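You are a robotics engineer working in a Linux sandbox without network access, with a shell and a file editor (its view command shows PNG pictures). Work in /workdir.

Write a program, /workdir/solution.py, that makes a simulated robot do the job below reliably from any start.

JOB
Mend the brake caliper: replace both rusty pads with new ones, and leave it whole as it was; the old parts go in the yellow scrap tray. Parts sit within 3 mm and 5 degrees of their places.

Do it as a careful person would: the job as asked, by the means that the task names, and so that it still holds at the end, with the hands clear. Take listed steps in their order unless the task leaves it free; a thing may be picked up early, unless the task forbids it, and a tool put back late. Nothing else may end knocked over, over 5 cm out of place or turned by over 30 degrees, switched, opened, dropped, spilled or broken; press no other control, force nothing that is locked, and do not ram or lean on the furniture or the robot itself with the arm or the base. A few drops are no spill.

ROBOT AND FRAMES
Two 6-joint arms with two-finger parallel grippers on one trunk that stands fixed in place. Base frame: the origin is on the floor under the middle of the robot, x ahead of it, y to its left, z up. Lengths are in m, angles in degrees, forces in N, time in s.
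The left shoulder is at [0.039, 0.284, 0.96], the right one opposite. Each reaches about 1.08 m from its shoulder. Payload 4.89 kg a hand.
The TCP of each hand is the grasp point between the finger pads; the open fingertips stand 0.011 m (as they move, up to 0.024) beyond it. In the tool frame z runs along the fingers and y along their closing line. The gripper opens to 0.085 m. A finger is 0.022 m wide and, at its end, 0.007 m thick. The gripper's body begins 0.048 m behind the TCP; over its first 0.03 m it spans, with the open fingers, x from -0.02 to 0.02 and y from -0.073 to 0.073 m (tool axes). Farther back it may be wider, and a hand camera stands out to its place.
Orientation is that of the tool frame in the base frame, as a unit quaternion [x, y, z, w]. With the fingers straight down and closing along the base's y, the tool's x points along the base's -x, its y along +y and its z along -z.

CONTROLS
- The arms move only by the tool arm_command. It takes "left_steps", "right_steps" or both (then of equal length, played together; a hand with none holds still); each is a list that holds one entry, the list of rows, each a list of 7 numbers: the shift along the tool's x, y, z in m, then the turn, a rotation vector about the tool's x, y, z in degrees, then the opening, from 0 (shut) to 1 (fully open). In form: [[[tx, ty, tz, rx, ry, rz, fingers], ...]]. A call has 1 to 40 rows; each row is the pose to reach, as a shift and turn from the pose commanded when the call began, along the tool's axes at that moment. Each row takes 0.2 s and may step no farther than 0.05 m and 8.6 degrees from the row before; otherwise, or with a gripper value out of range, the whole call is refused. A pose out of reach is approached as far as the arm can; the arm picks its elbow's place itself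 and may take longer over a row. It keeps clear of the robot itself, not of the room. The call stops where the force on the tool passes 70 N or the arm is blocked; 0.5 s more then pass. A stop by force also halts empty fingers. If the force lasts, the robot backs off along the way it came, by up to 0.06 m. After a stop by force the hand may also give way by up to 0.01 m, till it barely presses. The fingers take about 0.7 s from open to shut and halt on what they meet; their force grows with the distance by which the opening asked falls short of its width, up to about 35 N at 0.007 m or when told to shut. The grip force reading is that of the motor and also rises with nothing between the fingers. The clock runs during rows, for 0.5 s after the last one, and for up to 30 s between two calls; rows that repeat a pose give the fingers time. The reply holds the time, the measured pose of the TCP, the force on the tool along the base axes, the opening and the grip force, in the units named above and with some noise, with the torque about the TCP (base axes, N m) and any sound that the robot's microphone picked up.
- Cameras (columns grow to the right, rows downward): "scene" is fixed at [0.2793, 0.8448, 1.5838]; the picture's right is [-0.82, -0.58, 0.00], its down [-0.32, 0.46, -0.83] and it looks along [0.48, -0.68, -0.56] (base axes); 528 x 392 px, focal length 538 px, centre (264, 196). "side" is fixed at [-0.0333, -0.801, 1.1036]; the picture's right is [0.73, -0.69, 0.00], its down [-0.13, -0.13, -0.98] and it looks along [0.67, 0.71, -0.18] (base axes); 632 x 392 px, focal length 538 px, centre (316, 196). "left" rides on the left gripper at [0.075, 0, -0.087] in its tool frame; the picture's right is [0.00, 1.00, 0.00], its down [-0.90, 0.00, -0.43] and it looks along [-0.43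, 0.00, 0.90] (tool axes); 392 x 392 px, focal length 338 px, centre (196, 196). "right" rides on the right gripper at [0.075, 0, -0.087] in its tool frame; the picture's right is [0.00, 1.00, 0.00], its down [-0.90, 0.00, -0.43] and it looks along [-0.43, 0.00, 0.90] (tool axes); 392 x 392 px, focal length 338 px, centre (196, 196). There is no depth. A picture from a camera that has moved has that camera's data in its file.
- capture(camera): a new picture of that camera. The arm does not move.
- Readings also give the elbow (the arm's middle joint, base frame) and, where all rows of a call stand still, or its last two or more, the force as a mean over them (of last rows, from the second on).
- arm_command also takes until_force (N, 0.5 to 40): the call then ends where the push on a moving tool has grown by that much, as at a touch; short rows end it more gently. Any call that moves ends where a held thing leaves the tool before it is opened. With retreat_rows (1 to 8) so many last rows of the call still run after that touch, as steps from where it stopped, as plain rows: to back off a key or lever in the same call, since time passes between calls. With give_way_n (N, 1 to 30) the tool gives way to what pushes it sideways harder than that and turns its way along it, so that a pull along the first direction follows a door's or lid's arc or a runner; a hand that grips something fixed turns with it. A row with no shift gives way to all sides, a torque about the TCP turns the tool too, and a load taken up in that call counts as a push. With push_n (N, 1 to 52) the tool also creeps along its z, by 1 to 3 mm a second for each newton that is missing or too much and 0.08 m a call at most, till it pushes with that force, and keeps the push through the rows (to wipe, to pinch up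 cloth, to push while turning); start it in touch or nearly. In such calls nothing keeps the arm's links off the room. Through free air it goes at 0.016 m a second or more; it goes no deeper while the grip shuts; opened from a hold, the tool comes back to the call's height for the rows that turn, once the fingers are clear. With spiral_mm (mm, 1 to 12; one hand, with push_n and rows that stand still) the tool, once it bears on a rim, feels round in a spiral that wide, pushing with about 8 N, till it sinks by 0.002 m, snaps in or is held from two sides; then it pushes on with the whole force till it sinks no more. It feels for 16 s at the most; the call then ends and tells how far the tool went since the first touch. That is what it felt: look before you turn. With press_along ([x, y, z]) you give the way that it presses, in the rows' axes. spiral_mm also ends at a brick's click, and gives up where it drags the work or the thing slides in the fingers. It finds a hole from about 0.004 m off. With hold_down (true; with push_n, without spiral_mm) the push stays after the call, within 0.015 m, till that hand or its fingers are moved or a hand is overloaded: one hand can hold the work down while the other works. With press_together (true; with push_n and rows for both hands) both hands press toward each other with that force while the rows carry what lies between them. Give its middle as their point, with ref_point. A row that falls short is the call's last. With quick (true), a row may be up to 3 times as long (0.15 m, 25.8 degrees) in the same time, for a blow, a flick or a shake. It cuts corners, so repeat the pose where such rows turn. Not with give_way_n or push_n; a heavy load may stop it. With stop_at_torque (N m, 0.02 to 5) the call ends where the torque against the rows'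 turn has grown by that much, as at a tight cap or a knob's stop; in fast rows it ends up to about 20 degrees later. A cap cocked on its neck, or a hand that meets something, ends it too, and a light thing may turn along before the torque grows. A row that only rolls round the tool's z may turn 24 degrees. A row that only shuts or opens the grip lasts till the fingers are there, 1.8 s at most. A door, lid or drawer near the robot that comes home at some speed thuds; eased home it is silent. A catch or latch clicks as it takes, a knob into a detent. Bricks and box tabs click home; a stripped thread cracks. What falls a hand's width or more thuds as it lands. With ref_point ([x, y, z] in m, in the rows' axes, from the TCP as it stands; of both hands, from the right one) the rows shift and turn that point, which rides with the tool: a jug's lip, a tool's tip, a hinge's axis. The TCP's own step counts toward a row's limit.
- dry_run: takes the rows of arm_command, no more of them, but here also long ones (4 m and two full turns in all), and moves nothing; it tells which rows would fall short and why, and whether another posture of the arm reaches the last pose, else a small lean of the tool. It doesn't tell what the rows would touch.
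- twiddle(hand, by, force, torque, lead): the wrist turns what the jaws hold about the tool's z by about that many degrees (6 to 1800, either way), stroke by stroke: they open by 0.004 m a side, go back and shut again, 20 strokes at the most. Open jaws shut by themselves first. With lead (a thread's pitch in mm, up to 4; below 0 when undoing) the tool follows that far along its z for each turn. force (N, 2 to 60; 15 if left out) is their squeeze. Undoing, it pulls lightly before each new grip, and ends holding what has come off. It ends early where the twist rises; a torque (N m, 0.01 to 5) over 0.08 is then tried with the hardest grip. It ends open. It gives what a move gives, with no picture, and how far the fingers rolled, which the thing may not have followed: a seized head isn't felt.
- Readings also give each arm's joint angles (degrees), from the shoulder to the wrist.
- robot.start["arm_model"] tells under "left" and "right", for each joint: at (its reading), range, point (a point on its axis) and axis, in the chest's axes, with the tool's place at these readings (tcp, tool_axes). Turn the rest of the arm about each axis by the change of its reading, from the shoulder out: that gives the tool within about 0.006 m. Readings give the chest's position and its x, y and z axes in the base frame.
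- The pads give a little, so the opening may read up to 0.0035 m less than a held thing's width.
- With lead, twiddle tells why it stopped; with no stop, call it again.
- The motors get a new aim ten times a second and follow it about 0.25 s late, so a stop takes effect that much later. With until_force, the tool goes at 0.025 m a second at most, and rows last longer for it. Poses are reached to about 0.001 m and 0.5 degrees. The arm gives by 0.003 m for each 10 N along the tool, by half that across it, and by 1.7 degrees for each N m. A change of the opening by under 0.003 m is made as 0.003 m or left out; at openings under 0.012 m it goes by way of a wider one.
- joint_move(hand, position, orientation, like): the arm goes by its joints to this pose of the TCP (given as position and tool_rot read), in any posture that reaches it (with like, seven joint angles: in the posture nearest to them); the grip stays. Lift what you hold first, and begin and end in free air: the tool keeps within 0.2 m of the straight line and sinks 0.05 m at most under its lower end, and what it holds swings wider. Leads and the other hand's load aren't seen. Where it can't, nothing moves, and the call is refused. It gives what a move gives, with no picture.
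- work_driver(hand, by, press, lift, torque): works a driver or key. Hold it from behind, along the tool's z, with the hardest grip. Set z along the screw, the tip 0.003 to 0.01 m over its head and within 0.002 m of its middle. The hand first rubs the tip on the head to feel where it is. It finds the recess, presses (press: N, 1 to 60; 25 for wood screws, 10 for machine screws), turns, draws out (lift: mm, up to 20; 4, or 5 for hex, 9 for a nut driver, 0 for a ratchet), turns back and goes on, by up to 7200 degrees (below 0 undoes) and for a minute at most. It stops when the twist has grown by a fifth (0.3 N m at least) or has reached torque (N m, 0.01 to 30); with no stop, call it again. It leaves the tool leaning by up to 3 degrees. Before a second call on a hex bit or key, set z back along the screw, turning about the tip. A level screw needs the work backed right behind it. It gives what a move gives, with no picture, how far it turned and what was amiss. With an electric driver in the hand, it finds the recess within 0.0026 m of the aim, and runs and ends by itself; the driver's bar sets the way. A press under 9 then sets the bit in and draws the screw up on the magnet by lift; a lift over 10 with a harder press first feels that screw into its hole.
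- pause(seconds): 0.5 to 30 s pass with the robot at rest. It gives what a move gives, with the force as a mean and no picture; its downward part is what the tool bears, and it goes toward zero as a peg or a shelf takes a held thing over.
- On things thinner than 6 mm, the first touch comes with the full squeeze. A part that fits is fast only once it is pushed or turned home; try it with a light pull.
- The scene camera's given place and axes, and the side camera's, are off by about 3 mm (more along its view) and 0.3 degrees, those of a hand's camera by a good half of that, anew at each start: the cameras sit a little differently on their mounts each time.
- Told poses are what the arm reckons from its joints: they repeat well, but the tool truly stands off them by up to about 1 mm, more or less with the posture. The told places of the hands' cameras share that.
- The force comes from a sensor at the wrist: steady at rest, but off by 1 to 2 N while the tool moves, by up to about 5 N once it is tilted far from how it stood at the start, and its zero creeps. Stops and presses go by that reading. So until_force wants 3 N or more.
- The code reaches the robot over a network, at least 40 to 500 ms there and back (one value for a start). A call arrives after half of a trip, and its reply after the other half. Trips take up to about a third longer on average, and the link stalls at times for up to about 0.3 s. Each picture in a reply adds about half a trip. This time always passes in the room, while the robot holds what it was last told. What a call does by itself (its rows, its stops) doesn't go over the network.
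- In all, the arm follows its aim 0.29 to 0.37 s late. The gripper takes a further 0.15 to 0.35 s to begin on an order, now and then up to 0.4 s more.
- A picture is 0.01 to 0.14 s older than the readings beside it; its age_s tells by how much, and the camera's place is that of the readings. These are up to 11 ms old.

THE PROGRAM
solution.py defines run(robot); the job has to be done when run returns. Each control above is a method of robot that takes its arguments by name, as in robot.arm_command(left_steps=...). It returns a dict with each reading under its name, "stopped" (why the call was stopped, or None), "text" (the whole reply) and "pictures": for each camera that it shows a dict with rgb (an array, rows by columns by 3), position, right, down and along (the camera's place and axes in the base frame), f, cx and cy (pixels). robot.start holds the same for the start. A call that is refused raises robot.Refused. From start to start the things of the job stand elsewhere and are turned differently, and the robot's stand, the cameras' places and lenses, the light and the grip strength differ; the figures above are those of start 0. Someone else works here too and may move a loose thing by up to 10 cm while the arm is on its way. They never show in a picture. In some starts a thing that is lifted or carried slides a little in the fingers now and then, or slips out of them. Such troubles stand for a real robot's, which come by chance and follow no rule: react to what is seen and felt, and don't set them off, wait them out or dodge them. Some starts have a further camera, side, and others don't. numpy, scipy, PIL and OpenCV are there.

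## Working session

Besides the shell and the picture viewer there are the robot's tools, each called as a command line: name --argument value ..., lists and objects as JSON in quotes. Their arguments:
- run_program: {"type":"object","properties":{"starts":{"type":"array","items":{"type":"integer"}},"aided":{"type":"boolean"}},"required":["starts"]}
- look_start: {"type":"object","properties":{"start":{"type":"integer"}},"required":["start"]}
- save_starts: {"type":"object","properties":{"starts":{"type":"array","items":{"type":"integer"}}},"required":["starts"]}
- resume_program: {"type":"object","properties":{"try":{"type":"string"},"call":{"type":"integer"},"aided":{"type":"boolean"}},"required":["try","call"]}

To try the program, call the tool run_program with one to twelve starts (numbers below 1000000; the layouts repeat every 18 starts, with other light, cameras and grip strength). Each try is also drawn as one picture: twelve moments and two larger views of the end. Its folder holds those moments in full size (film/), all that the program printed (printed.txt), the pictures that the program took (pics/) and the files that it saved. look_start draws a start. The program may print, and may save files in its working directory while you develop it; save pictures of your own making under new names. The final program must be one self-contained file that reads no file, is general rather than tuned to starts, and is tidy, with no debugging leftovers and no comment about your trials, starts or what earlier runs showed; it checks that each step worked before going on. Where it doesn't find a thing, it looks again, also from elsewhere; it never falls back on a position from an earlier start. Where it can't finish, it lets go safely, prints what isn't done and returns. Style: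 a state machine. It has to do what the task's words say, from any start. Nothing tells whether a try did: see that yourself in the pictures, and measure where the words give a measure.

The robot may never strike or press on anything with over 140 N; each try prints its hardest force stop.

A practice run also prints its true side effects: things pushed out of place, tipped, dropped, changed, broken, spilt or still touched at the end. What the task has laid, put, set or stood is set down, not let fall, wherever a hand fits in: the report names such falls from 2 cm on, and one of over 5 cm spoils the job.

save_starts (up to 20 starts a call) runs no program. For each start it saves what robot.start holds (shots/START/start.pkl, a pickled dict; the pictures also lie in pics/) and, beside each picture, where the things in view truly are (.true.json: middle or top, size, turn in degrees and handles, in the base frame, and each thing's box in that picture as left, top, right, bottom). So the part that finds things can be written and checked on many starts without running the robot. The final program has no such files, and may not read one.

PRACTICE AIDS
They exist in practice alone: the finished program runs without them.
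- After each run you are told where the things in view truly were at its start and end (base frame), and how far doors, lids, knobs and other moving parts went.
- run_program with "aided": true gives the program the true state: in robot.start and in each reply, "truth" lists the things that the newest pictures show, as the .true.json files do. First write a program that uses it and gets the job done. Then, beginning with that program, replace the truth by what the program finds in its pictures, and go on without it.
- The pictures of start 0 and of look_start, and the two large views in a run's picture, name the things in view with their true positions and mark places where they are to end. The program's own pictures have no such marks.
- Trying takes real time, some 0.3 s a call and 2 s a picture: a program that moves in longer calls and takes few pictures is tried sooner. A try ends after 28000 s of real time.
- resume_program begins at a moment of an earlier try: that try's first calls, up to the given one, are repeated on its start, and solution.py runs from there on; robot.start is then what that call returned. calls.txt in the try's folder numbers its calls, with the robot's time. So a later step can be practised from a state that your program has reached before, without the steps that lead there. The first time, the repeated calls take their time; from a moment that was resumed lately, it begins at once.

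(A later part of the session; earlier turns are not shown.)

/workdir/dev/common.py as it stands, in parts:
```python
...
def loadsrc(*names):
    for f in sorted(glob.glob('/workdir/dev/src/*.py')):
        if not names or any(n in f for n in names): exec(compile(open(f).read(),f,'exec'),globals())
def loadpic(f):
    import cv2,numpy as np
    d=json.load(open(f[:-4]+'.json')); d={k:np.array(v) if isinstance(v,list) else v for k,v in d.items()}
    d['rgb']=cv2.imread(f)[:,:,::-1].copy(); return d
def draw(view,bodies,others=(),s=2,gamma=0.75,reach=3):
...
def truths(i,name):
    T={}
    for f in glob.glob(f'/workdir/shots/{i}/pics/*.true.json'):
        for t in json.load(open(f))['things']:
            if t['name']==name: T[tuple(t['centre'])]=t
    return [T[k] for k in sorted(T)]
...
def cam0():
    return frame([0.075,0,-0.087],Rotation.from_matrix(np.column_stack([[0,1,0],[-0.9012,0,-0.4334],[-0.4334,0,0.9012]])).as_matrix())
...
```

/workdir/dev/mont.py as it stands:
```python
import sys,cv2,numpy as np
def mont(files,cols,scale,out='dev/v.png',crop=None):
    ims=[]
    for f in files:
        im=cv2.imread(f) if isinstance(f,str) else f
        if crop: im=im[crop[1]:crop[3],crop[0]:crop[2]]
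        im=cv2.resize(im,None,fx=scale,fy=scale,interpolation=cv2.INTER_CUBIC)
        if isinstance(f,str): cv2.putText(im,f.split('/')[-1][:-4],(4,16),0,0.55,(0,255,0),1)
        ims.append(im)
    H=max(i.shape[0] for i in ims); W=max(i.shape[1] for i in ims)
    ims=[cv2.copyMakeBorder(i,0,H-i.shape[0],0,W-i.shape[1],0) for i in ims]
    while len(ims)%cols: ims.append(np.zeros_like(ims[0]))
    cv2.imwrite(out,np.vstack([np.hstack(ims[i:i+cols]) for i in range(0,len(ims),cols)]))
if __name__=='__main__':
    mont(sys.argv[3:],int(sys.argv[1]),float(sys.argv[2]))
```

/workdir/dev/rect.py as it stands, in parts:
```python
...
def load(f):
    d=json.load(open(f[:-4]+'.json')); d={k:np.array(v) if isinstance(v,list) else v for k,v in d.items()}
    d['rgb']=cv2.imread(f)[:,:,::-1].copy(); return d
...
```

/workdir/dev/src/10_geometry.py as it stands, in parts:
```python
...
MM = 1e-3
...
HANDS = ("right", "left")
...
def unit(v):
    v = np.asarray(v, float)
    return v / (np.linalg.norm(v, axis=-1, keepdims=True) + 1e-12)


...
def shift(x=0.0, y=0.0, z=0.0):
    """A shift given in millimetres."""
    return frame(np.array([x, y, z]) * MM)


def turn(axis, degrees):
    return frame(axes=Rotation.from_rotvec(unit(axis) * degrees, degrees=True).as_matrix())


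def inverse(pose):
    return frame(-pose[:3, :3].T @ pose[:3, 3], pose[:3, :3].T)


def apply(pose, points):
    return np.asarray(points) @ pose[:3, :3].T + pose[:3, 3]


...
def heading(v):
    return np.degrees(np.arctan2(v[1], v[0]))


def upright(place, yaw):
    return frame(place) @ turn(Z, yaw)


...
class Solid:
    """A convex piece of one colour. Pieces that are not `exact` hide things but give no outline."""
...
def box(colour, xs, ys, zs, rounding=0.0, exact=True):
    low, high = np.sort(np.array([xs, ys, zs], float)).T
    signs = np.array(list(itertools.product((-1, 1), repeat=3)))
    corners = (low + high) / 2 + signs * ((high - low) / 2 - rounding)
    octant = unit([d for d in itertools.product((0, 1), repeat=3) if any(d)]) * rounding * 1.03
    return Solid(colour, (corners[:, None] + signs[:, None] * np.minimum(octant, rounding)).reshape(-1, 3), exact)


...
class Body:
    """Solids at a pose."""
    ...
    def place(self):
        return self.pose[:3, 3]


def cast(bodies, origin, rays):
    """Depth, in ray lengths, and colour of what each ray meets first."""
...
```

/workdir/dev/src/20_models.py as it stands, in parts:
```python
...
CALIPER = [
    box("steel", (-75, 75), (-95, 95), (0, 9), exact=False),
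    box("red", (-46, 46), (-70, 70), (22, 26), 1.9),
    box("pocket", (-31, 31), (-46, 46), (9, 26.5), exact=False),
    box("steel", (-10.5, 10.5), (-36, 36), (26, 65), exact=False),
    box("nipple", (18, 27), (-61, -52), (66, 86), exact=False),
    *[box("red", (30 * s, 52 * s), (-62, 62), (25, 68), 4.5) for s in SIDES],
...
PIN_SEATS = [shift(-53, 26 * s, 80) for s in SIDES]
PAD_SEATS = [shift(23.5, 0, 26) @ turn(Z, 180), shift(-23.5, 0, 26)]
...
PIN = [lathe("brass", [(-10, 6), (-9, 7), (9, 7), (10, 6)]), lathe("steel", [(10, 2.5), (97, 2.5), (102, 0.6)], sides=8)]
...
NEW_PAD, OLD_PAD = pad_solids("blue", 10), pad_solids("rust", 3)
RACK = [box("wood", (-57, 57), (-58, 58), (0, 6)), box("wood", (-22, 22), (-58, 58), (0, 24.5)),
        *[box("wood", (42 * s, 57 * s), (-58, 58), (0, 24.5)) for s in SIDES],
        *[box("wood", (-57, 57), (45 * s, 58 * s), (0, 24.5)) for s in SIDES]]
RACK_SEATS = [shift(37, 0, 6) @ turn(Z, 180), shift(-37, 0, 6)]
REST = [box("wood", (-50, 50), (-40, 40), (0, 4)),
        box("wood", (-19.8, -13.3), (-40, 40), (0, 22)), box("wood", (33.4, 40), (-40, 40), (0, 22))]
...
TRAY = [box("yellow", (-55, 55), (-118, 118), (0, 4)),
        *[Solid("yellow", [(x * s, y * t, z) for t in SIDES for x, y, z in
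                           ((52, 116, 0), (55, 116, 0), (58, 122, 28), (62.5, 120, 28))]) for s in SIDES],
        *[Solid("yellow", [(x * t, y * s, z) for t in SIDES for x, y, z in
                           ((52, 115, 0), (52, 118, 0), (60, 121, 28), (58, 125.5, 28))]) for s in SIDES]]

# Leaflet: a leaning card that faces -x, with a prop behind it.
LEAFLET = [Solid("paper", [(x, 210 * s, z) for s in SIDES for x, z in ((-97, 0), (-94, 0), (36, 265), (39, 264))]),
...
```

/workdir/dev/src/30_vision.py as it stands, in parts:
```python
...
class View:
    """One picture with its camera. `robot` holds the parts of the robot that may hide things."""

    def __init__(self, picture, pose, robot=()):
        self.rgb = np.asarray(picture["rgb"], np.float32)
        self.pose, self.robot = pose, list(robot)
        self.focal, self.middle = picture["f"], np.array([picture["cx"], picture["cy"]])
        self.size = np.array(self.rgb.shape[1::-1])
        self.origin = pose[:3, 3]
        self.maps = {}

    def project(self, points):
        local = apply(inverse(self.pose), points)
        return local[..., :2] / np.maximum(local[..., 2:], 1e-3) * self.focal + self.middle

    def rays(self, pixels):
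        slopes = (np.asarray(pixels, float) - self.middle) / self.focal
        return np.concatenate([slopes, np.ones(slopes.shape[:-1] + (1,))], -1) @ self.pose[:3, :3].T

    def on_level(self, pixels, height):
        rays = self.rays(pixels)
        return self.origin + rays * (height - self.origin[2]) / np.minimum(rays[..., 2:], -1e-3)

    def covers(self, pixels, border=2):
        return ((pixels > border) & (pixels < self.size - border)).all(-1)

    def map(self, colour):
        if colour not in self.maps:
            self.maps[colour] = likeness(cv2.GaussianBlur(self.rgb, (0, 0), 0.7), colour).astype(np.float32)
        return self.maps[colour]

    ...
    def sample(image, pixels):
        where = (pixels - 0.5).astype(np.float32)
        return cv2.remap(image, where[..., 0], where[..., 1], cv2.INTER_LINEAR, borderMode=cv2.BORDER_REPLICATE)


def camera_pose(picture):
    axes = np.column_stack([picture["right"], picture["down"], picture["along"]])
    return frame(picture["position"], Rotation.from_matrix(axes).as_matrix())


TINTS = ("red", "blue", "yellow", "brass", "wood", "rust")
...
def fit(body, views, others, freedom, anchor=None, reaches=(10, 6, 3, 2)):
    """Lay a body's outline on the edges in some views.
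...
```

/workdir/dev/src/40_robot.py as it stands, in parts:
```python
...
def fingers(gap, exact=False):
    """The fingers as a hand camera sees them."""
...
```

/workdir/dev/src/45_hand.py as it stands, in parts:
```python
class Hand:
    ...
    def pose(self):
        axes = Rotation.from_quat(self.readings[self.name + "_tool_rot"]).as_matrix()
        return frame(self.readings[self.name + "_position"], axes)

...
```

```bash
cd /workdir; ls runs/006_start18/pics; python3 dev/mont.py 6 0.8 $(for d in runs/006_start18 runs/006_start22 runs/00*_start31 runs/006_start24 runs/006_start28 runs/00*_start49; do ls $d/pics/*.png | grep -v /000_; done)
```

```text
000_left.json
000_left.png
000_right.json
000_right.png
000_scene.json
000_scene.png
000_side.json
000_side.png
002_right.json
002_right.png
005_right.json
005_right.png
007_left.json
007_left.png
010_left.json
010_left.png
```

View /workdir/dev/v.png

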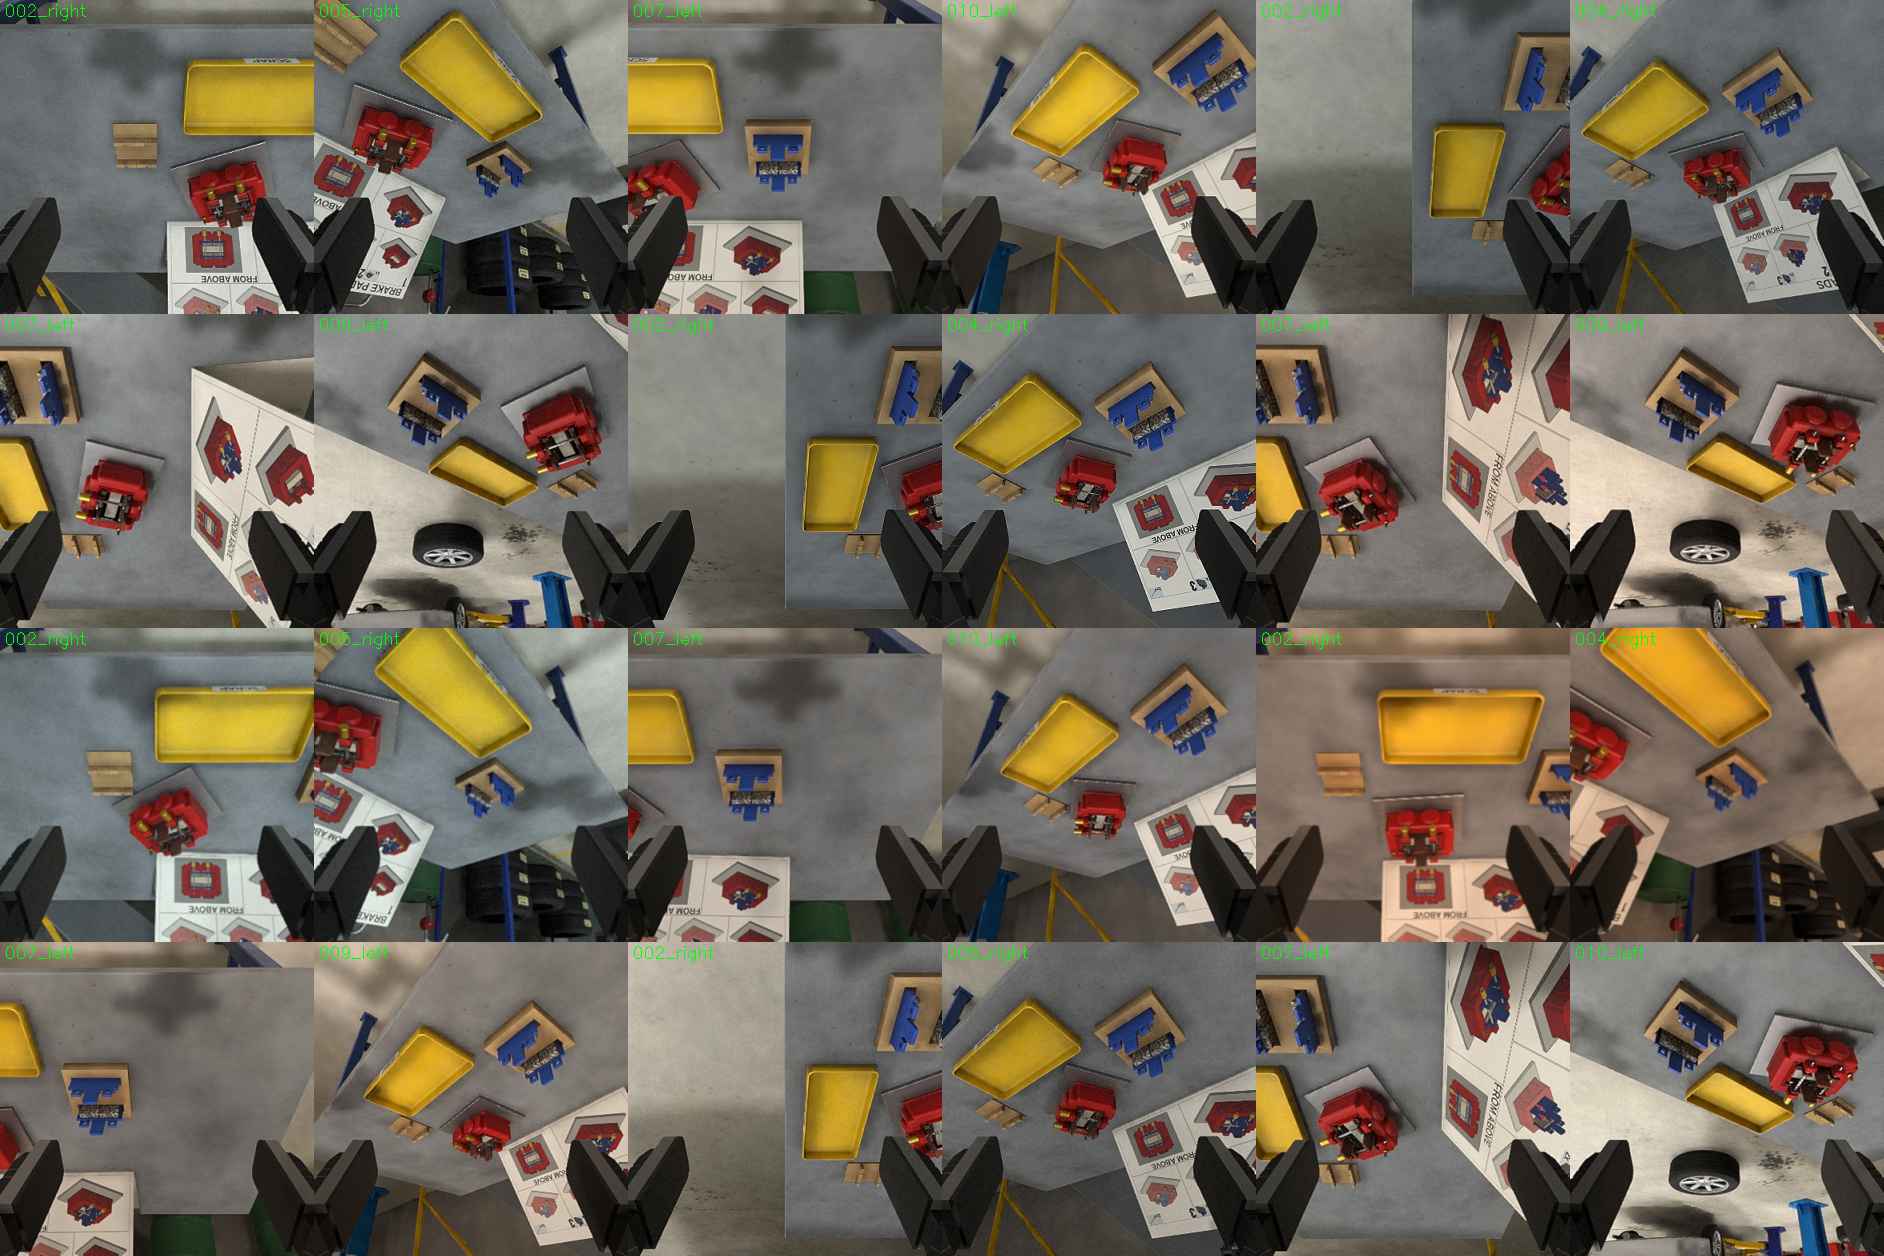

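```bash
cd /workdir && cat > dev/t.py <<'E'
exec(open('dev/common.py').read()); loadsrc('10_','20_','30_','40_')
import cv2
ims=[]
for d,i in(('runs/007_start40',4),('runs/007_start49',13)):
    t=truths(i,'brake pad leaflet')[0]; pose=upright(t['centre'][:2]+[0.74],t['yaw']+90)
    for f in [f'shots/{i}/pics/000_scene.png']:
        pc=loadpic(f); v=View(pc,camera_pose(pc))
        u,w=np.meshgrid(np.arange(230,-230,-1.),np.arange(310,-10,-1.)); P=np.stack([-97+w*133/296.5,u,w*265/296.5],-1)*MM
        ims.append(v.sample(v.rgb,v.project(apply(pose,P)))[:,:,::-1].astype(np.uint8).copy())
for im in ims:
    for k in range(0,320,50): cv2.line(im,(0,310-k),(460,310-k),(0,255,0),1)
    for k in range(-200,201,50): cv2.line(im,(230-k,0),(230-k,320),(0,255,0),1)
mont(ims,2,1.5); print(truths(14,'yellow scrap tray'),truths(14,'scrap'))
E
python3 dev/t.py
```

```text
Traceback (most recent call last):
  File "/workdir/dev/t.py", line 13, in <module>
    mont(ims,2,1.5); print(truths(14,'yellow scrap tray'),truths(14,'scrap'))
                                                          ~~~~~~^^^^^^^^^^^^
  File "<string>", line 34, in truths
KeyError: 'centre'
```

View /workdir/dev/v.png

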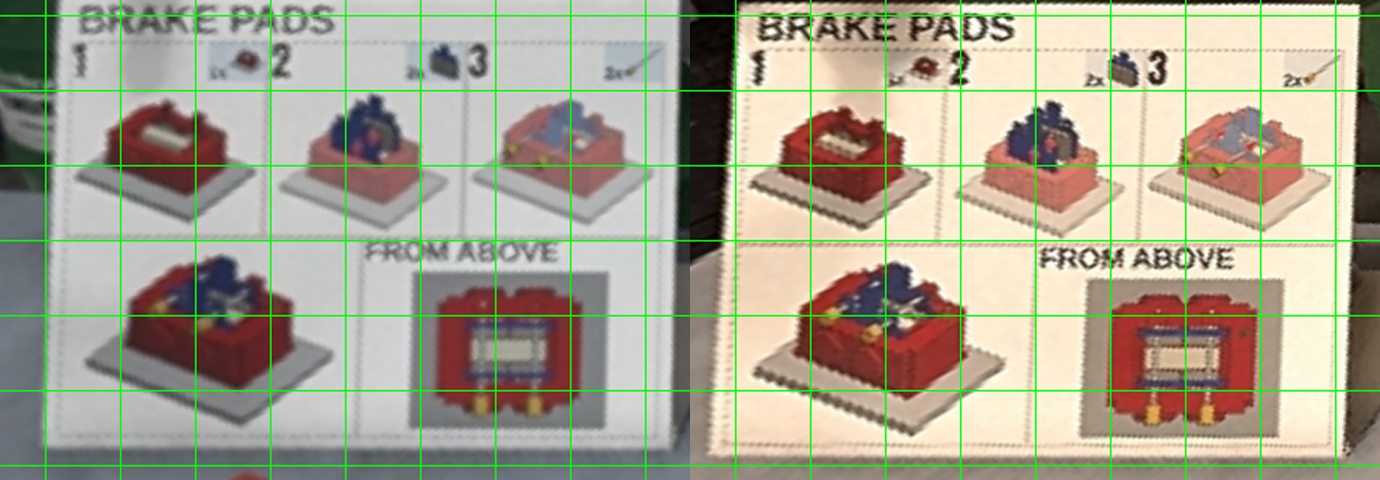

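```bash
cd /workdir && python3 - <<'E'
s=open('dev/src/20_models.py').read()
s=s.replace('box("nipple"','box("brass"')
a=s.index('# Leaflet'); b=s.index('TABLE =')
s=s[:a]+'''

def sheet(colour, ys, ups, lift=0):
    """A patch on the leaflet, a leaning card that faces -x."""
    return Solid(colour, [(0.448 * up - 97 - lift + x, y, 0.894 * up) for x in (0, 2) for y in ys for up in ups], False)


LEAFLET = [sheet("paper", (-210, 210), (0, 297)), box("paper", (-95, 97), (-210, 210), (0, 4), exact=False),
           sheet("red", (80, 157), (180, 206), 1), sheet("red", (37, 143), (60, 86), 1),
           sheet("red", (-83, -63), (40, 106), 1), sheet("red", (-157, -137), (40, 106), 1)]
'''+s[b:]
open('dev/src/20_models.py','w').write(s)
s=open('dev/src/30_vision.py').read()
s=s.replace('''    def __init__(self, picture, pose, robot=()):
        self.rgb = np.asarray(picture["rgb"], np.float32)''','''    def __init__(self, picture, pose, robot=(), gains=1.0):
        self.rgb = (np.asarray(picture["rgb"]) * gains).astype(np.float32)''')
s=s.replace('''def camera_pose(picture):''','''def white_balance(pictures):
    """Gains that make the greyish surroundings grey."""
    pixels = np.concatenate([np.asarray(p, float)[::4, ::4].reshape(-1, 3) for p in pictures])
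    pixels = pixels[(pixels.min(1) > 45) & (pixels.max(1) < 245)]
    cast_colour = np.median(pixels / pixels.mean(1, keepdims=True), axis=0)
    return 1 / cast_colour


def camera_pose(picture):''')
s+='''

def presence(body, views, others):
    """How much of a body's colour shows where it should (0 to 1), and in how many pixels it should."""
    corners = apply(body.pose, np.concatenate([s.points for s in body.solids if s.colour in TINTS]))
    shown = expected = 0.0
    for view in views:
        pixels = view.project(corners).clip(0, view.size)
        low, high = pixels.min(0), pixels.max(0)
        pitch = max(1.0, np.sqrt(np.prod(high - low) / 900))
        pixels = np.stack(np.meshgrid(*[np.arange(a, b, pitch) for a, b in zip(low, high)]), -1).reshape(-1, 2)
        depth, colour = cast([body], view.origin, view.rays(pixels))
        seen = depth < cast([*others, *view.robot], view.origin, view.rays(pixels))[0]
        for tint in np.intersect1d(colour[seen], TINTS):
            values = view.sample(view.map(tint), pixels[None, seen & (colour == tint)])
            shown, expected = shown + values.sum() * pitch ** 2, expected + values.size * pitch ** 2
    return shown / max(expected, 1), expected


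CELL, MARGIN = 0.005, 50
GROUND = np.stack(np.meshgrid(np.arange(0.35, 1.35, CELL), np.arange(-0.6, 0.6, CELL), [0.0], indexing="ij"), -1)[:, :, 0]


class Evidence:
    """Where, above the table, several views agree on a colour that no known thing accounts for."""

    def __init__(self, views, known):
        self.views, self.layers, self.scenery = views, {}, []
        for view in views:
            pixels = np.stack(np.meshgrid(*[np.arange(1.5, n, 3) for n in view.size]), -1)
            depth, colour = cast([*known, *view.robot], view.origin, view.rays(pixels.reshape(-1, 2)))
            self.scenery.append((np.minimum(depth, 9).reshape(pixels.shape[:2]), colour.reshape(pixels.shape[:2])))

    def layer(self, colour, height):
        key = colour, round(height / CELL)
        if key not in self.layers:
            points, votes, voters = GROUND + Z * key[1] * CELL, 0.0, 0.4
            for view, (depth, known) in zip(self.views, self.scenery):
                pixels = view.project(points)
                alike = np.isin(known, (colour, *LOOKALIKES.get(colour, ())))
                taken = cv2.dilate(alike.astype(np.float32), np.ones((3, 3)))
                seen = view.covers(pixels) * (view.sample(depth.astype(np.float32), pixels / 3)
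                                              > (points - view.origin) @ view.pose[:3, 2] - 0.01)
                seen = seen * (1 - view.sample(taken, pixels / 3))
                votes, voters = votes + seen * view.sample(view.map(colour), pixels), voters + seen
            self.layers[key] = np.pad((votes / voters).astype(np.float32), MARGIN)
        return self.layers[key]

    def candidates(self, body, yaws, count):
        """The likeliest poses for a body, given as it stands at x = y = 0, once it is turned and shifted."""
        probes = []
        for tint in sorted({s.colour for s in body.solids} & set(TINTS)):
            solids = [s for s in body.solids if s.colour == tint]
            points = np.concatenate([s.centre + 0.8 * (s.points - s.centre) for s in solids])
            points = spread(apply(body.pose, points), 24)
            middle = points.mean(0)
            around = spread(points, 8) - middle
            around = middle + around + unit(around * (1, 1, 0)) * 0.025
            probes += [(tint, p, 1 / len(points)) for p in points] + [(tint, p, -0.4 / len(around)) for p in around]
        rows, columns = GROUND.shape[:2]
        scores = np.zeros((len(yaws), rows, columns), np.float32)
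        for score, yaw in zip(scores, yaws):
            spin = turn(Z, yaw)[:2, :2]
            for tint, point, weight in probes:
                i, j = MARGIN + np.rint(spin @ point[:2] / CELL).astype(int)
                score += weight * self.layer(tint, point[2])[i:i + rows, j:j + columns]
        found = []
        for _ in range(count):
            k, i, j = np.unravel_index(scores.argmax(), scores.shape)
            found.append((scores[k, i, j], upright(GROUND[i, j], yaws[k]) @ body.pose))
            alike = np.abs((np.asarray(yaws) - yaws[k] + 180) % 360 - 180) < 35
            scores[alike, max(0, i - 5):i + 6, max(0, j - 5):j + 6] = -1
        return found


LOOKALIKES = {"brass": ("yellow", "wood"), "rust": ("red", "wood"), "wood": ("yellow", "brass")}


def spread(points, count):
    """Some of the points, far from each other."""
    chosen = [0]
    distance = np.full(len(points), np.inf)
    while len(chosen) < min(count, len(points)):
        distance = np.minimum(distance, np.linalg.norm(points - points[chosen[-1]], axis=1))
        chosen.append(distance.argmax())
    return points[chosen]
'''
open('dev/src/30_vision.py','w').write(s)
s=open('dev/common.py').read()
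s=s.replace("if t['name']==name: T[tuple(t['centre'])]=t","if t['name']==name and 'centre' in t: T[tuple(t['centre'])]=t")
s+='''
def surveyviews(d):
    V=[]
    for h in HANDS:
        fs=sorted(glob.glob(f'{d}/pics/*_{h}.png')); p0=loadpic(fs[0]); C=cam0()
        b,sup=fit(Body(fingers(85.2,True),np.eye(4)),[View(p0,C)],[],(2,2,2,.2,.2,.2),anchor=C,reaches=(12,6,3,2)); mount=inverse(b.pose)@C
        P=[loadpic(f) for f in fs[1:3]]; g=white_balance([p['rgb'] for p in P])
        for p in P:
            tool=camera_pose(p)@inverse(C); V.append(View(p,tool@mount,[Body(fingers(85.2),tool)],g)); V[-1].gains=g
    return V
def merged(bodies):
    return [Solid(s.colour,apply(b.pose,s.points)/MM,s.exact) for b in bodies for s in b.solids]
'''
open('dev/common.py','w').write(s)
E
cat > dev/tfind.py <<'E'
exec(open('dev/common.py').read()); loadsrc('10_','20_','30_','40_')
np.set_printoptions(precision=2,suppress=True,linewidth=200)
FULL=merged([Body(CALIPER,np.eye(4))]+[Body(PIN,p) for p in PIN_SEATS]+[Body(OLD_PAD,p) for p in PAD_SEATS])
RK=merged([Body(RACK,np.eye(4))]+[Body(NEW_PAD,p) for p in RACK_SEATS])
ims=[];OUT={}
for d in sorted(glob.glob('runs/00[67]_*'),key=lambda d:int(d.split('start')[1])):
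    i=int(d.split('start')[1]); V=surveyviews(d); known=[]; t0=time.time(); line=f'{i} '; OUT[d]={}
    for name,S,tn in(('cal',FULL,'red caliper'),('tray',TRAY,'yellow scrap tray'),('rack',RK,'new blue pad'),('card',LEAFLET,'brake pad leaflet'),('rest',REST,None)):
        E=Evidence(V,known); C=E.candidates(Body(S,shift(z=740)),np.arange(0,360,6 if name=='card' else 10),2); R=[]
        for sc,p in C:
            b,sup=fit(Body(S,p),V,known,(10,10,1,0,0,10),reaches=(6,4,2)); R.append((sc,sup,b))
        sc,sup,b=R[0]; known.append(b); OUT[d][name]=b.pose; T=truths(i%18,tn) if tn else []
        e=(b.place[:2]-np.mean([t['centre'][:2] for t in T],0))/MM if T else b.place[:2]
        line+=f"| {name} {sc:.2f}/{R[1][0]:.2f} s{sup:.2f}/{R[1][1]:.2f} p{presence(b,V,known[:-1])[0]:.2f} {e.round(1 if T else 3)} {heading(b.pose[:,0]):.0f}"+(f"({T[0]['yaw']+90:.0f})" if name=='cal' else '')
    print(line,f'{time.time()-t0:.1f}s')
    if i in(18,28,31): ims+=[draw(v,known,s=1.2) for v in V]
mont(ims,4,1); pickle.dump(OUT,open('dev/found.pkl','wb'))
E
python3 dev/tfind.py
```

```text
18 | cal 1.47/1.04 s0.79/0.18 p0.89 [ 1.2 -2. ] 22(22)| tray 0.71/0.70 s0.57/0.57 p0.93 [-2.4 -2. ] -0| rack 1.09/1.04 s0.90/0.90 p0.80 [ 1.3 -0.1] -0| card 0.54/0.50 s0.00/0.00 p0.00 [1.02 0.03] 174| rest 0.83/0.79 s0.95/0.53 p0.95 [ 0.81 -0.24] -0 2.7s
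19 | cal 1.53/1.03 s0.85/0.12 p0.89 [ 1.1 -1. ] -19(-19)| tray 0.65/0.65 s0.69/0.69 p0.89 [-1.2 -0.3] 1| rack 1.16/1.14 s0.87/0.87 p0.82 [ 0.8 -0.4] 0| card 0.47/0.46 s0.00/0.00 p0.77 [ 1.19 -0.12] -6| rest 0.75/0.73 s0.94/0.53 p0.93 [ 0.81 -0.34] -0 3.0s
20 | cal 1.41/1.00 s0.75/0.13 p0.87 [-0.1  1.2] 21(21)| tray 0.64/0.64 s0.60/0.60 p0.90 [-1.7 -1.3] 180| rack 1.03/0.99 s0.66/0.66 p0.76 [1.4 1.9] -0| card 0.48/0.48 s0.00/0.00 p0.00 [1.06 0.07] 168| rest 0.76/0.75 s0.80/0.54 p0.92 [ 0.81 -0.29] -0 2.8s
21 | cal 1.38/1.04 s0.69/0.16 p0.88 [0.8 1.9] -4(-4)| tray 0.64/0.64 s0.57/0.57 p0.91 [-1.7  1. ] 180| rack 1.07/1.06 s0.76/0.76 p0.80 [2.2 2.5] 0| card 0.50/0.47 s0.00/0.00 p0.59 [1.16 0.01] 0| rest 0.75/0.75 s0.74/0.50 p0.92 [ 0.81 -0.29] -0 3.4s
22 | cal 1.27/1.10 s0.71/0.62 p0.86 [0.3 0.7] 73(73)| tray 0.59/0.57 s0.77/0.77 p0.79 [-1.  -1.4] 90| rack 1.07/0.97 s0.64/0.64 p0.69 [ 2.3 -0.6] -90| card 0.48/0.32 s0.00/0.00 p0.63 [-6.  5.] 90| rest 0.69/0.64 s0.79/0.59 p0.82 [1.09 0.01] 90 2.7s
23 | cal 1.49/1.01 s0.77/0.72 p0.88 [-2.6  0.1] -30(-30)| tray 0.64/0.62 s0.54/0.55 p0.90 [-3.1  1. ] -180| rack 1.15/1.11 s0.74/0.74 p0.81 [-0.1  1.2] -1| card 0.50/0.43 s0.00/0.00 p0.71 [ 1.18 -0.12] -6| rest 0.76/0.73 s0.87/0.56 p0.91 [ 0.81 -0.34] 0 2.3s
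24 | cal 1.28/0.98 s0.69/0.13 p0.87 [-0.  -0.5] 33(33)| tray 0.66/0.65 s0.62/0.62 p0.91 [-2.8  0.2] 180| rack 1.06/1.04 s0.71/0.71 p0.78 [1.5 1.2] -0| card 0.48/0.46 s0.00/0.00 p0.71 [1.17 0.  ] -12| rest 0.77/0.76 s0.86/0.61 p0.92 [ 0.81 -0.29] 0 2.1s
25 | cal 1.34/1.01 s0.72/0.14 p0.86 [ 0.3 -1.4] 28(29)| tray 0.66/0.65 s0.59/0.59 p0.91 [-2.4  0.5] -180| rack 1.07/1.04 s0.80/0.80 p0.80 [1.7 1.4] -0| card 0.48/0.45 s0.00/0.00 p0.63 [ 1.2  -0.03] -6| rest 0.77/0.76 s0.85/0.60 p0.92 [ 0.81 -0.29] -0 2.1s
26 | cal 1.45/1.06 s0.80/0.11 p0.86 [ 0.7 -0.4] -13(-13)| tray 0.64/0.63 s0.69/0.67 p0.88 [-2.8  1. ] -180| rack 1.16/1.12 s0.79/0.79 p0.79 [-0.5  0.5] 0| card 0.49/0.47 s0.00/0.00 p0.00 [ 1.04 -0.01] 162| rest 0.75/0.73 s0.91/0.61 p0.91 [ 0.81 -0.34] 0 2.3s
27 | cal 1.41/1.04 s0.79/0.12 p0.87 [1.  0.2] -7(-7)| tray 0.69/0.68 s0.63/0.63 p0.92 [-3.2 -1.1] -0| rack 1.10/1.03 s0.90/0.90 p0.79 [0.5 1.3] -0| card 0.51/0.49 s0.00/0.00 p0.00 [1.06 0.08] 168| rest 0.83/0.79 s0.93/0.61 p0.95 [ 0.81 -0.24] -0 3.0s
28 | cal 1.32/1.04 s0.78/0.12 p0.89 [ 0.7 -0.1] 5(5)| tray 0.66/0.65 s0.70/0.70 p0.91 [-2.3  2.8] 0| rack 1.10/1.08 s0.82/0.82 p0.81 [1.1 2.3] -0| card 0.46/0.45 s0.00/0.00 p0.00 [ 1.06 -0.07] 168| rest 0.76/0.73 s0.89/0.59 p0.90 [ 0.81 -0.34] -0 2.2s
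29 | cal 1.57/1.10 s0.82/0.75 p0.88 [-0.2 -1.1] 10(10)| tray 0.70/0.69 s0.60/0.60 p0.90 [0.7  0.02] -180| rack 0.99/0.93 s0.92/0.92 p0.81 [ 0.9 -0.4] -0| card 0.51/0.47 s0.00/0.00 p0.80 [1.16 0.08] -12| rest 0.84/0.82 s0.93/0.60 p0.93 [ 0.81 -0.19] -0 2.0s
31 | cal 1.23/1.02 s0.73/0.65 p0.88 [ 0.  -0.6] 117(117)| tray 0.63/0.59 s0.80/0.82 p0.79 [ 0.88 -0.1 ] 90| rack 1.03/0.94 s0.66/0.66 p0.69 [ 1.7 -1. ] -89| card 0.49/0.43 s0.00/0.00 p0.74 [-12.   5.] 90| rest 0.69/0.63 s0.85/0.56 p0.83 [1.09 0.01] 90 2.0s
32 | cal 1.39/1.05 s0.69/0.63 p0.87 [-1.3 -0.2] -8(-8)| tray 0.66/0.64 s0.60/0.60 p0.89 [-3.8 -0.4] 179| rack 1.12/1.09 s0.63/0.63 p0.81 [ 1.  -0.1] 1| card 0.53/0.49 s0.00/0.00 p0.00 [ 1.06 -0.04] 180| rest 0.75/0.72 s0.63/0.44 p0.89 [ 0.81 -0.34] 0 1.9s
33 | cal 1.45/1.01 s0.81/0.14 p0.89 [0.1 0.3] 30(29)| tray 0.65/0.64 s0.71/0.72 p0.89 [-2.7  0.7] -180| rack 1.14/1.09 s0.66/0.66 p0.79 [-0.1 -0.1] -1| card 0.51/0.49 s0.00/0.00 p0.78 [1.15 0.05] -6| rest 0.77/0.72 s0.90/0.59 p0.90 [ 0.81 -0.34] -0 2.0s
40 | cal 1.28/1.10 s0.70/0.63 p0.86 [2.2 0.3] 73(73)| tray 0.58/0.56 s0.83/0.82 p0.81 [ 1.4 -2.3] 90| rack 0.97/0.88 s0.67/0.67 p0.68 [ 3.2 -0.2] -90| card 0.48/0.35 s0.00/0.00 p0.62 [-6.  5.] 90| rest 0.69/0.66 s0.77/0.59 p0.83 [1.1  0.01] 90 2.5s
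49 | cal 1.24/0.99 s0.69/0.61 p0.88 [0.4 0.5] 117(117)| tray 0.60/0.59 s0.70/0.69 p0.79 [ 0.88 -0.1 ] 90| rack 1.06/0.95 s0.66/0.66 p0.70 [ 2. -1.] -90| card 0.48/0.41 s0.00/0.00 p0.74 [-12.   5.] 90| rest 0.67/0.64 s0.73/0.53 p0.82 [1.09 0.01] 90 2.7s/workdir/dev/src/30_vision.py:22: RuntimeWarning: divide by zero encountered in divide
  return ramp(reddish, 0.1, 0.15) * ramp(reddish, 0.44, 0.36) * ramp(yellowish, 0.0, 0.04) * ramp(yellowish / (reddish + 0.02), 1.3, 1.0)
```

View /workdir/dev/v.png

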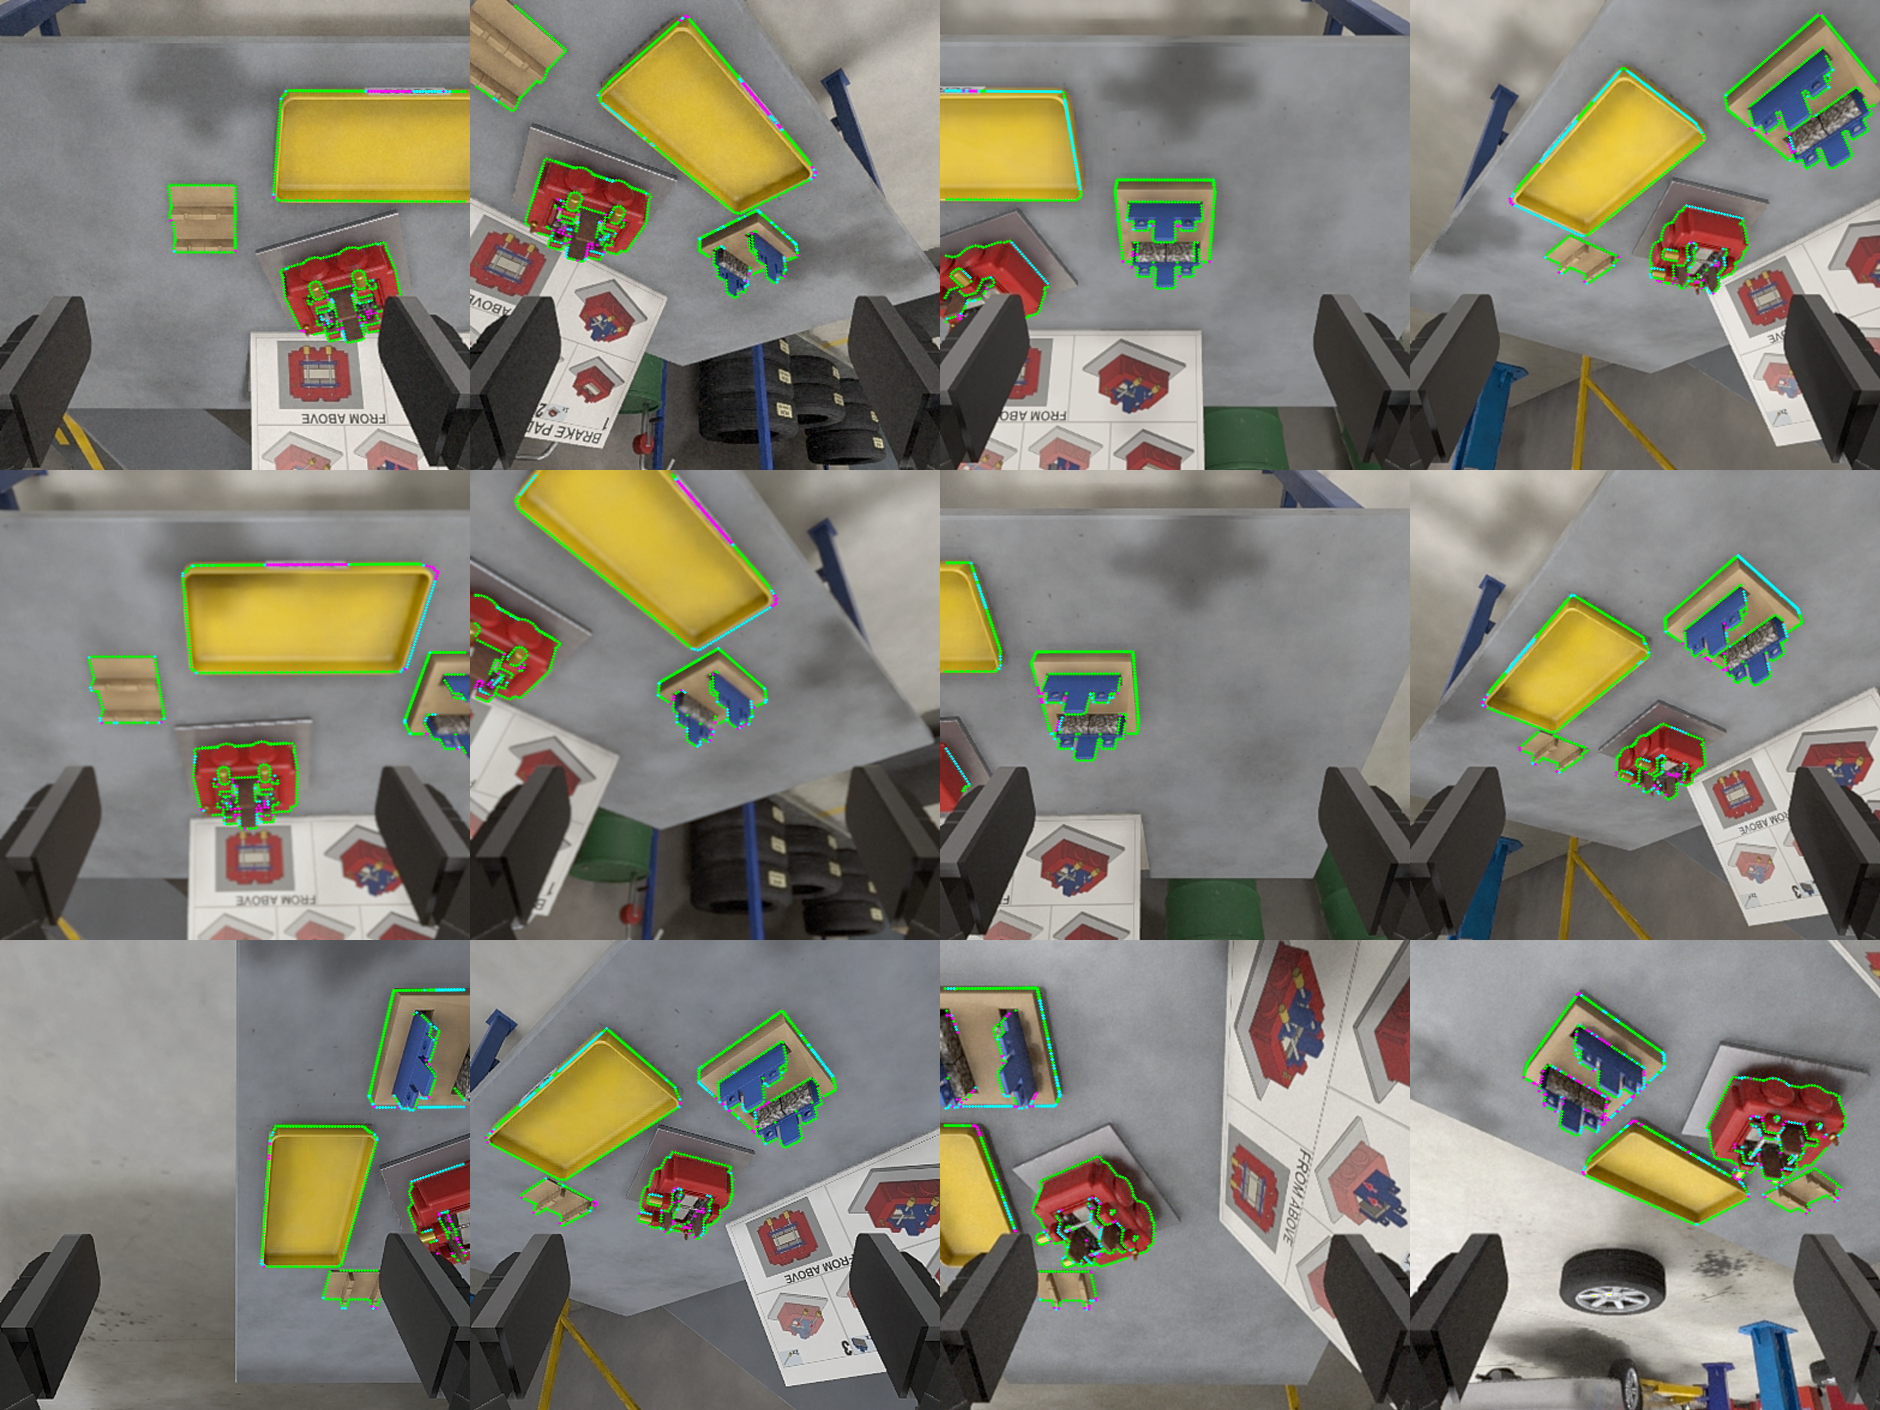

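```bash
cd /workdir && cat > dev/tcol.py <<'E'
exec(open('dev/common.py').read()); loadsrc('10_','20_','30_','40_')
np.set_printoptions(precision=2,suppress=True,linewidth=200)
F=pickle.load(open('dev/found.pkl','rb')); D={}
def collect(v,B):
    px=np.stack(np.meshgrid(np.arange(1.,392,2),np.arange(1.,392,2)),-1); d,c=cast(B+v.robot,v.origin,v.rays(px.reshape(-1,2))); c=c.reshape(196,196)
    im=v.sample(cv2.GaussianBlur(v.rgb,(0,0),0.7),px); w=v.on_level(px,0.74); c[(c=='')&(w[...,0]>0.65)&(w[...,0]<1.0)&(w[...,1]>-0.15)&(w[...,1]<0.22)]='table'
    for k in np.unique(c):
        m=cv2.erode((c==k).astype(np.uint8),np.ones((3,3)))>0; D.setdefault(k,[]).append(im[m])
for d,P in F.items():
    B=[Body(CALIPER[:4]+CALIPER[5:],P['cal']),Body(TRAY,P['tray']),Body(RACK,P['rack']),Body(REST,P['rest'])]+[Body(PIN,P['cal']@p) for p in PIN_SEATS]+[Body(OLD_PAD,P['cal']@p) for p in PAD_SEATS]+[Body(NEW_PAD,P['rack']@p) for p in RACK_SEATS]
    V=surveyviews(d); print(d[-2:],V[0].gains,V[2].gains,end='; ')
    for v in V: collect(v,B)
print()
for k,L in D.items():
    if not k: continue
    p=np.concatenate(L); r,g,b=p.T; q=lambda x:np.percentile(x,[1,5,25,50,75,95,99])
    print(f'{k:7}{len(p):7} red',q((r-g)/(r+g+20)),'yel',q((g-b)/(g+b+20)),'blu',q((b-r)/(b+r+20))[[0,1,3,5,6]],'max',q(p.max(1))[[0,1,3,5]].round())
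E
python3 dev/tcol.py
```

```text
18 [1.03 0.99 0.99] [0.99 0.99 1.02]; 19 [1.02 0.99 0.98] [1.04 1.   0.96]; 20 [1.04 0.99 0.97] [1.01 0.99 0.99]; 21 [1.01 0.99 1.  ] [1.01 0.99 0.99]; 22 [0.99 0.99 1.02] [0.99 0.99 1.01]; 23 [1.03 0.99 0.98] [0.98 0.99 1.03]; 24 [1.05 0.98 0.97] [0.97 1.   1.03]; 25 [0.99 0.97 1.03] [1.04 0.98 0.98]; 26 [1.   0.99 1.01] [0.99 0.99 1.02]; 27 [0.98 1.   1.02] [1.01 1.   0.99]; 28 [0.86 1.01 1.16] [0.94 1.   1.06]; 29 [1.03 0.98 1.  ] [0.96 0.99 1.05]; 31 [0.99 0.99 1.02] [0.94 1.   1.06]; 32 [1.07 0.99 0.95] [1.05 1.   0.95]; 33 [0.97 0.99 1.04] [0.99 0.98 1.03]; 40 [0.95 0.98 1.07] [0.96 0.99 1.05]; 49 [0.96 0.99 1.05] [0.97 0.99 1.03]; 
brass     1106 red [0.05 0.07 0.11 0.13 0.15 0.2  0.26] yel [0.31 0.35 0.41 0.44 0.47 0.54 0.63] blu [-0.72 -0.65 -0.54 -0.41 -0.37] max [ 76.  89. 126. 178.]
lining    7580 red [0.01 0.01 0.03 0.04 0.05 0.09 0.11] yel [-0.02  0.01  0.03  0.04  0.06  0.11  0.13] blu [-0.23 -0.2  -0.09 -0.02  0.01] max [ 25.  35.  70. 130.]
red      38557 red [0.3  0.42 0.52 0.57 0.6  0.64 0.67] yel [-0.01  0.    0.02  0.03  0.04  0.08  0.13] blu [-0.7  -0.67 -0.59 -0.44 -0.33] max [ 59.  73. 117. 175.]
rubber  263852 red [-0.02 -0.01  0.01  0.02  0.03  0.04  0.06] yel [-0.02 -0.    0.01  0.02  0.03  0.05  0.07] blu [-0.11 -0.08 -0.04 -0.    0.02] max [ 6. 13. 30. 83.]
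rust      5452 red [0.11 0.13 0.15 0.17 0.19 0.23 0.3 ] yel [0.05 0.06 0.07 0.09 0.1  0.13 0.16] blu [-0.4  -0.34 -0.26 -0.19 -0.17] max [28. 38. 61. 91.]
steel    38291 red [-0.    0.    0.02  0.04  0.05  0.08  0.16] yel [-0.03 -0.02 -0.    0.    0.01  0.03  0.04] blu [-0.18 -0.09 -0.04  0.    0.02] max [ 37.  50.  88. 148.]
table   230577 red [-0.02 -0.02 -0.01 -0.   -0.    0.    0.02] yel [-0.03 -0.03 -0.01 -0.01 -0.    0.    0.05] blu [-0.07 -0.    0.01  0.04  0.05] max [ 65.  81. 110. 136.]
wood     53045 red [0.07 0.08 0.09 0.1  0.1  0.12 0.12] yel [0.11 0.12 0.14 0.16 0.17 0.18 0.2 ] blu [-0.31 -0.29 -0.25 -0.2  -0.18] max [ 53.  73. 134. 179.]
yellow  173031 red [0.03 0.08 0.1  0.1  0.11 0.13 0.15] yel [0.36 0.42 0.49 0.53 0.57 0.71 0.76] blu [-0.81 -0.77 -0.6  -0.5  -0.43] max [ 86. 119. 185. 236.]
blue     18505 red [-0.24 -0.22 -0.2  -0.17 -0.14 -0.07 -0.03] yel [-0.34 -0.32 -0.31 -0.3  -0.28 -0.21 -0.15] blu [0.19 0.28 0.45 0.5  0.53] max [ 43.  57. 105. 138.]Traceback (most recent call last):
  File "/workdir/dev/tcol.py", line 17, in <module>
    print(f'{k:7}{len(p):7} red',q((r-g)/(r+g+20)),'yel',q((g-b)/(g+b+20)),'blu',q((b-r)/(b+r+20))[[0,1,3,5,6]],'max',q(p.max(1))[[0,1,3,5]].round())
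                                 ~^^^^^^^^^^^^^^^^
  File "/workdir/dev/tcol.py", line 16, in <lambda>
    p=np.concatenate(L); r,g,b=p.T; q=lambda x:np.percentile(x,[1,5,25,50,75,95,99])
                                               ~~~~~~~~~~~~~^^^^^^^^^^^^^^^^^^^^^^^^
    return _quantile_unchecked(
        a, q, axis, out, overwrite_input, method, keepdims, weights)
    return _ureduce(a,
                    func=_quantile_ureduce_func,
    ...<5 lines>...
                    overwrite_input=overwrite_input,
                    method=method)
    r = func(a, **kwargs)
    result = _quantile(arr,
                       quantiles=q,
    ...<2 lines>...
                       out=out,
                       weights=wgt)
    slices_having_nans = np.isnan(arr[-1, ...])
                                  ~~~^^^^^^^^^
IndexError: index -1 is out of bounds for axis 0 with size 0
```

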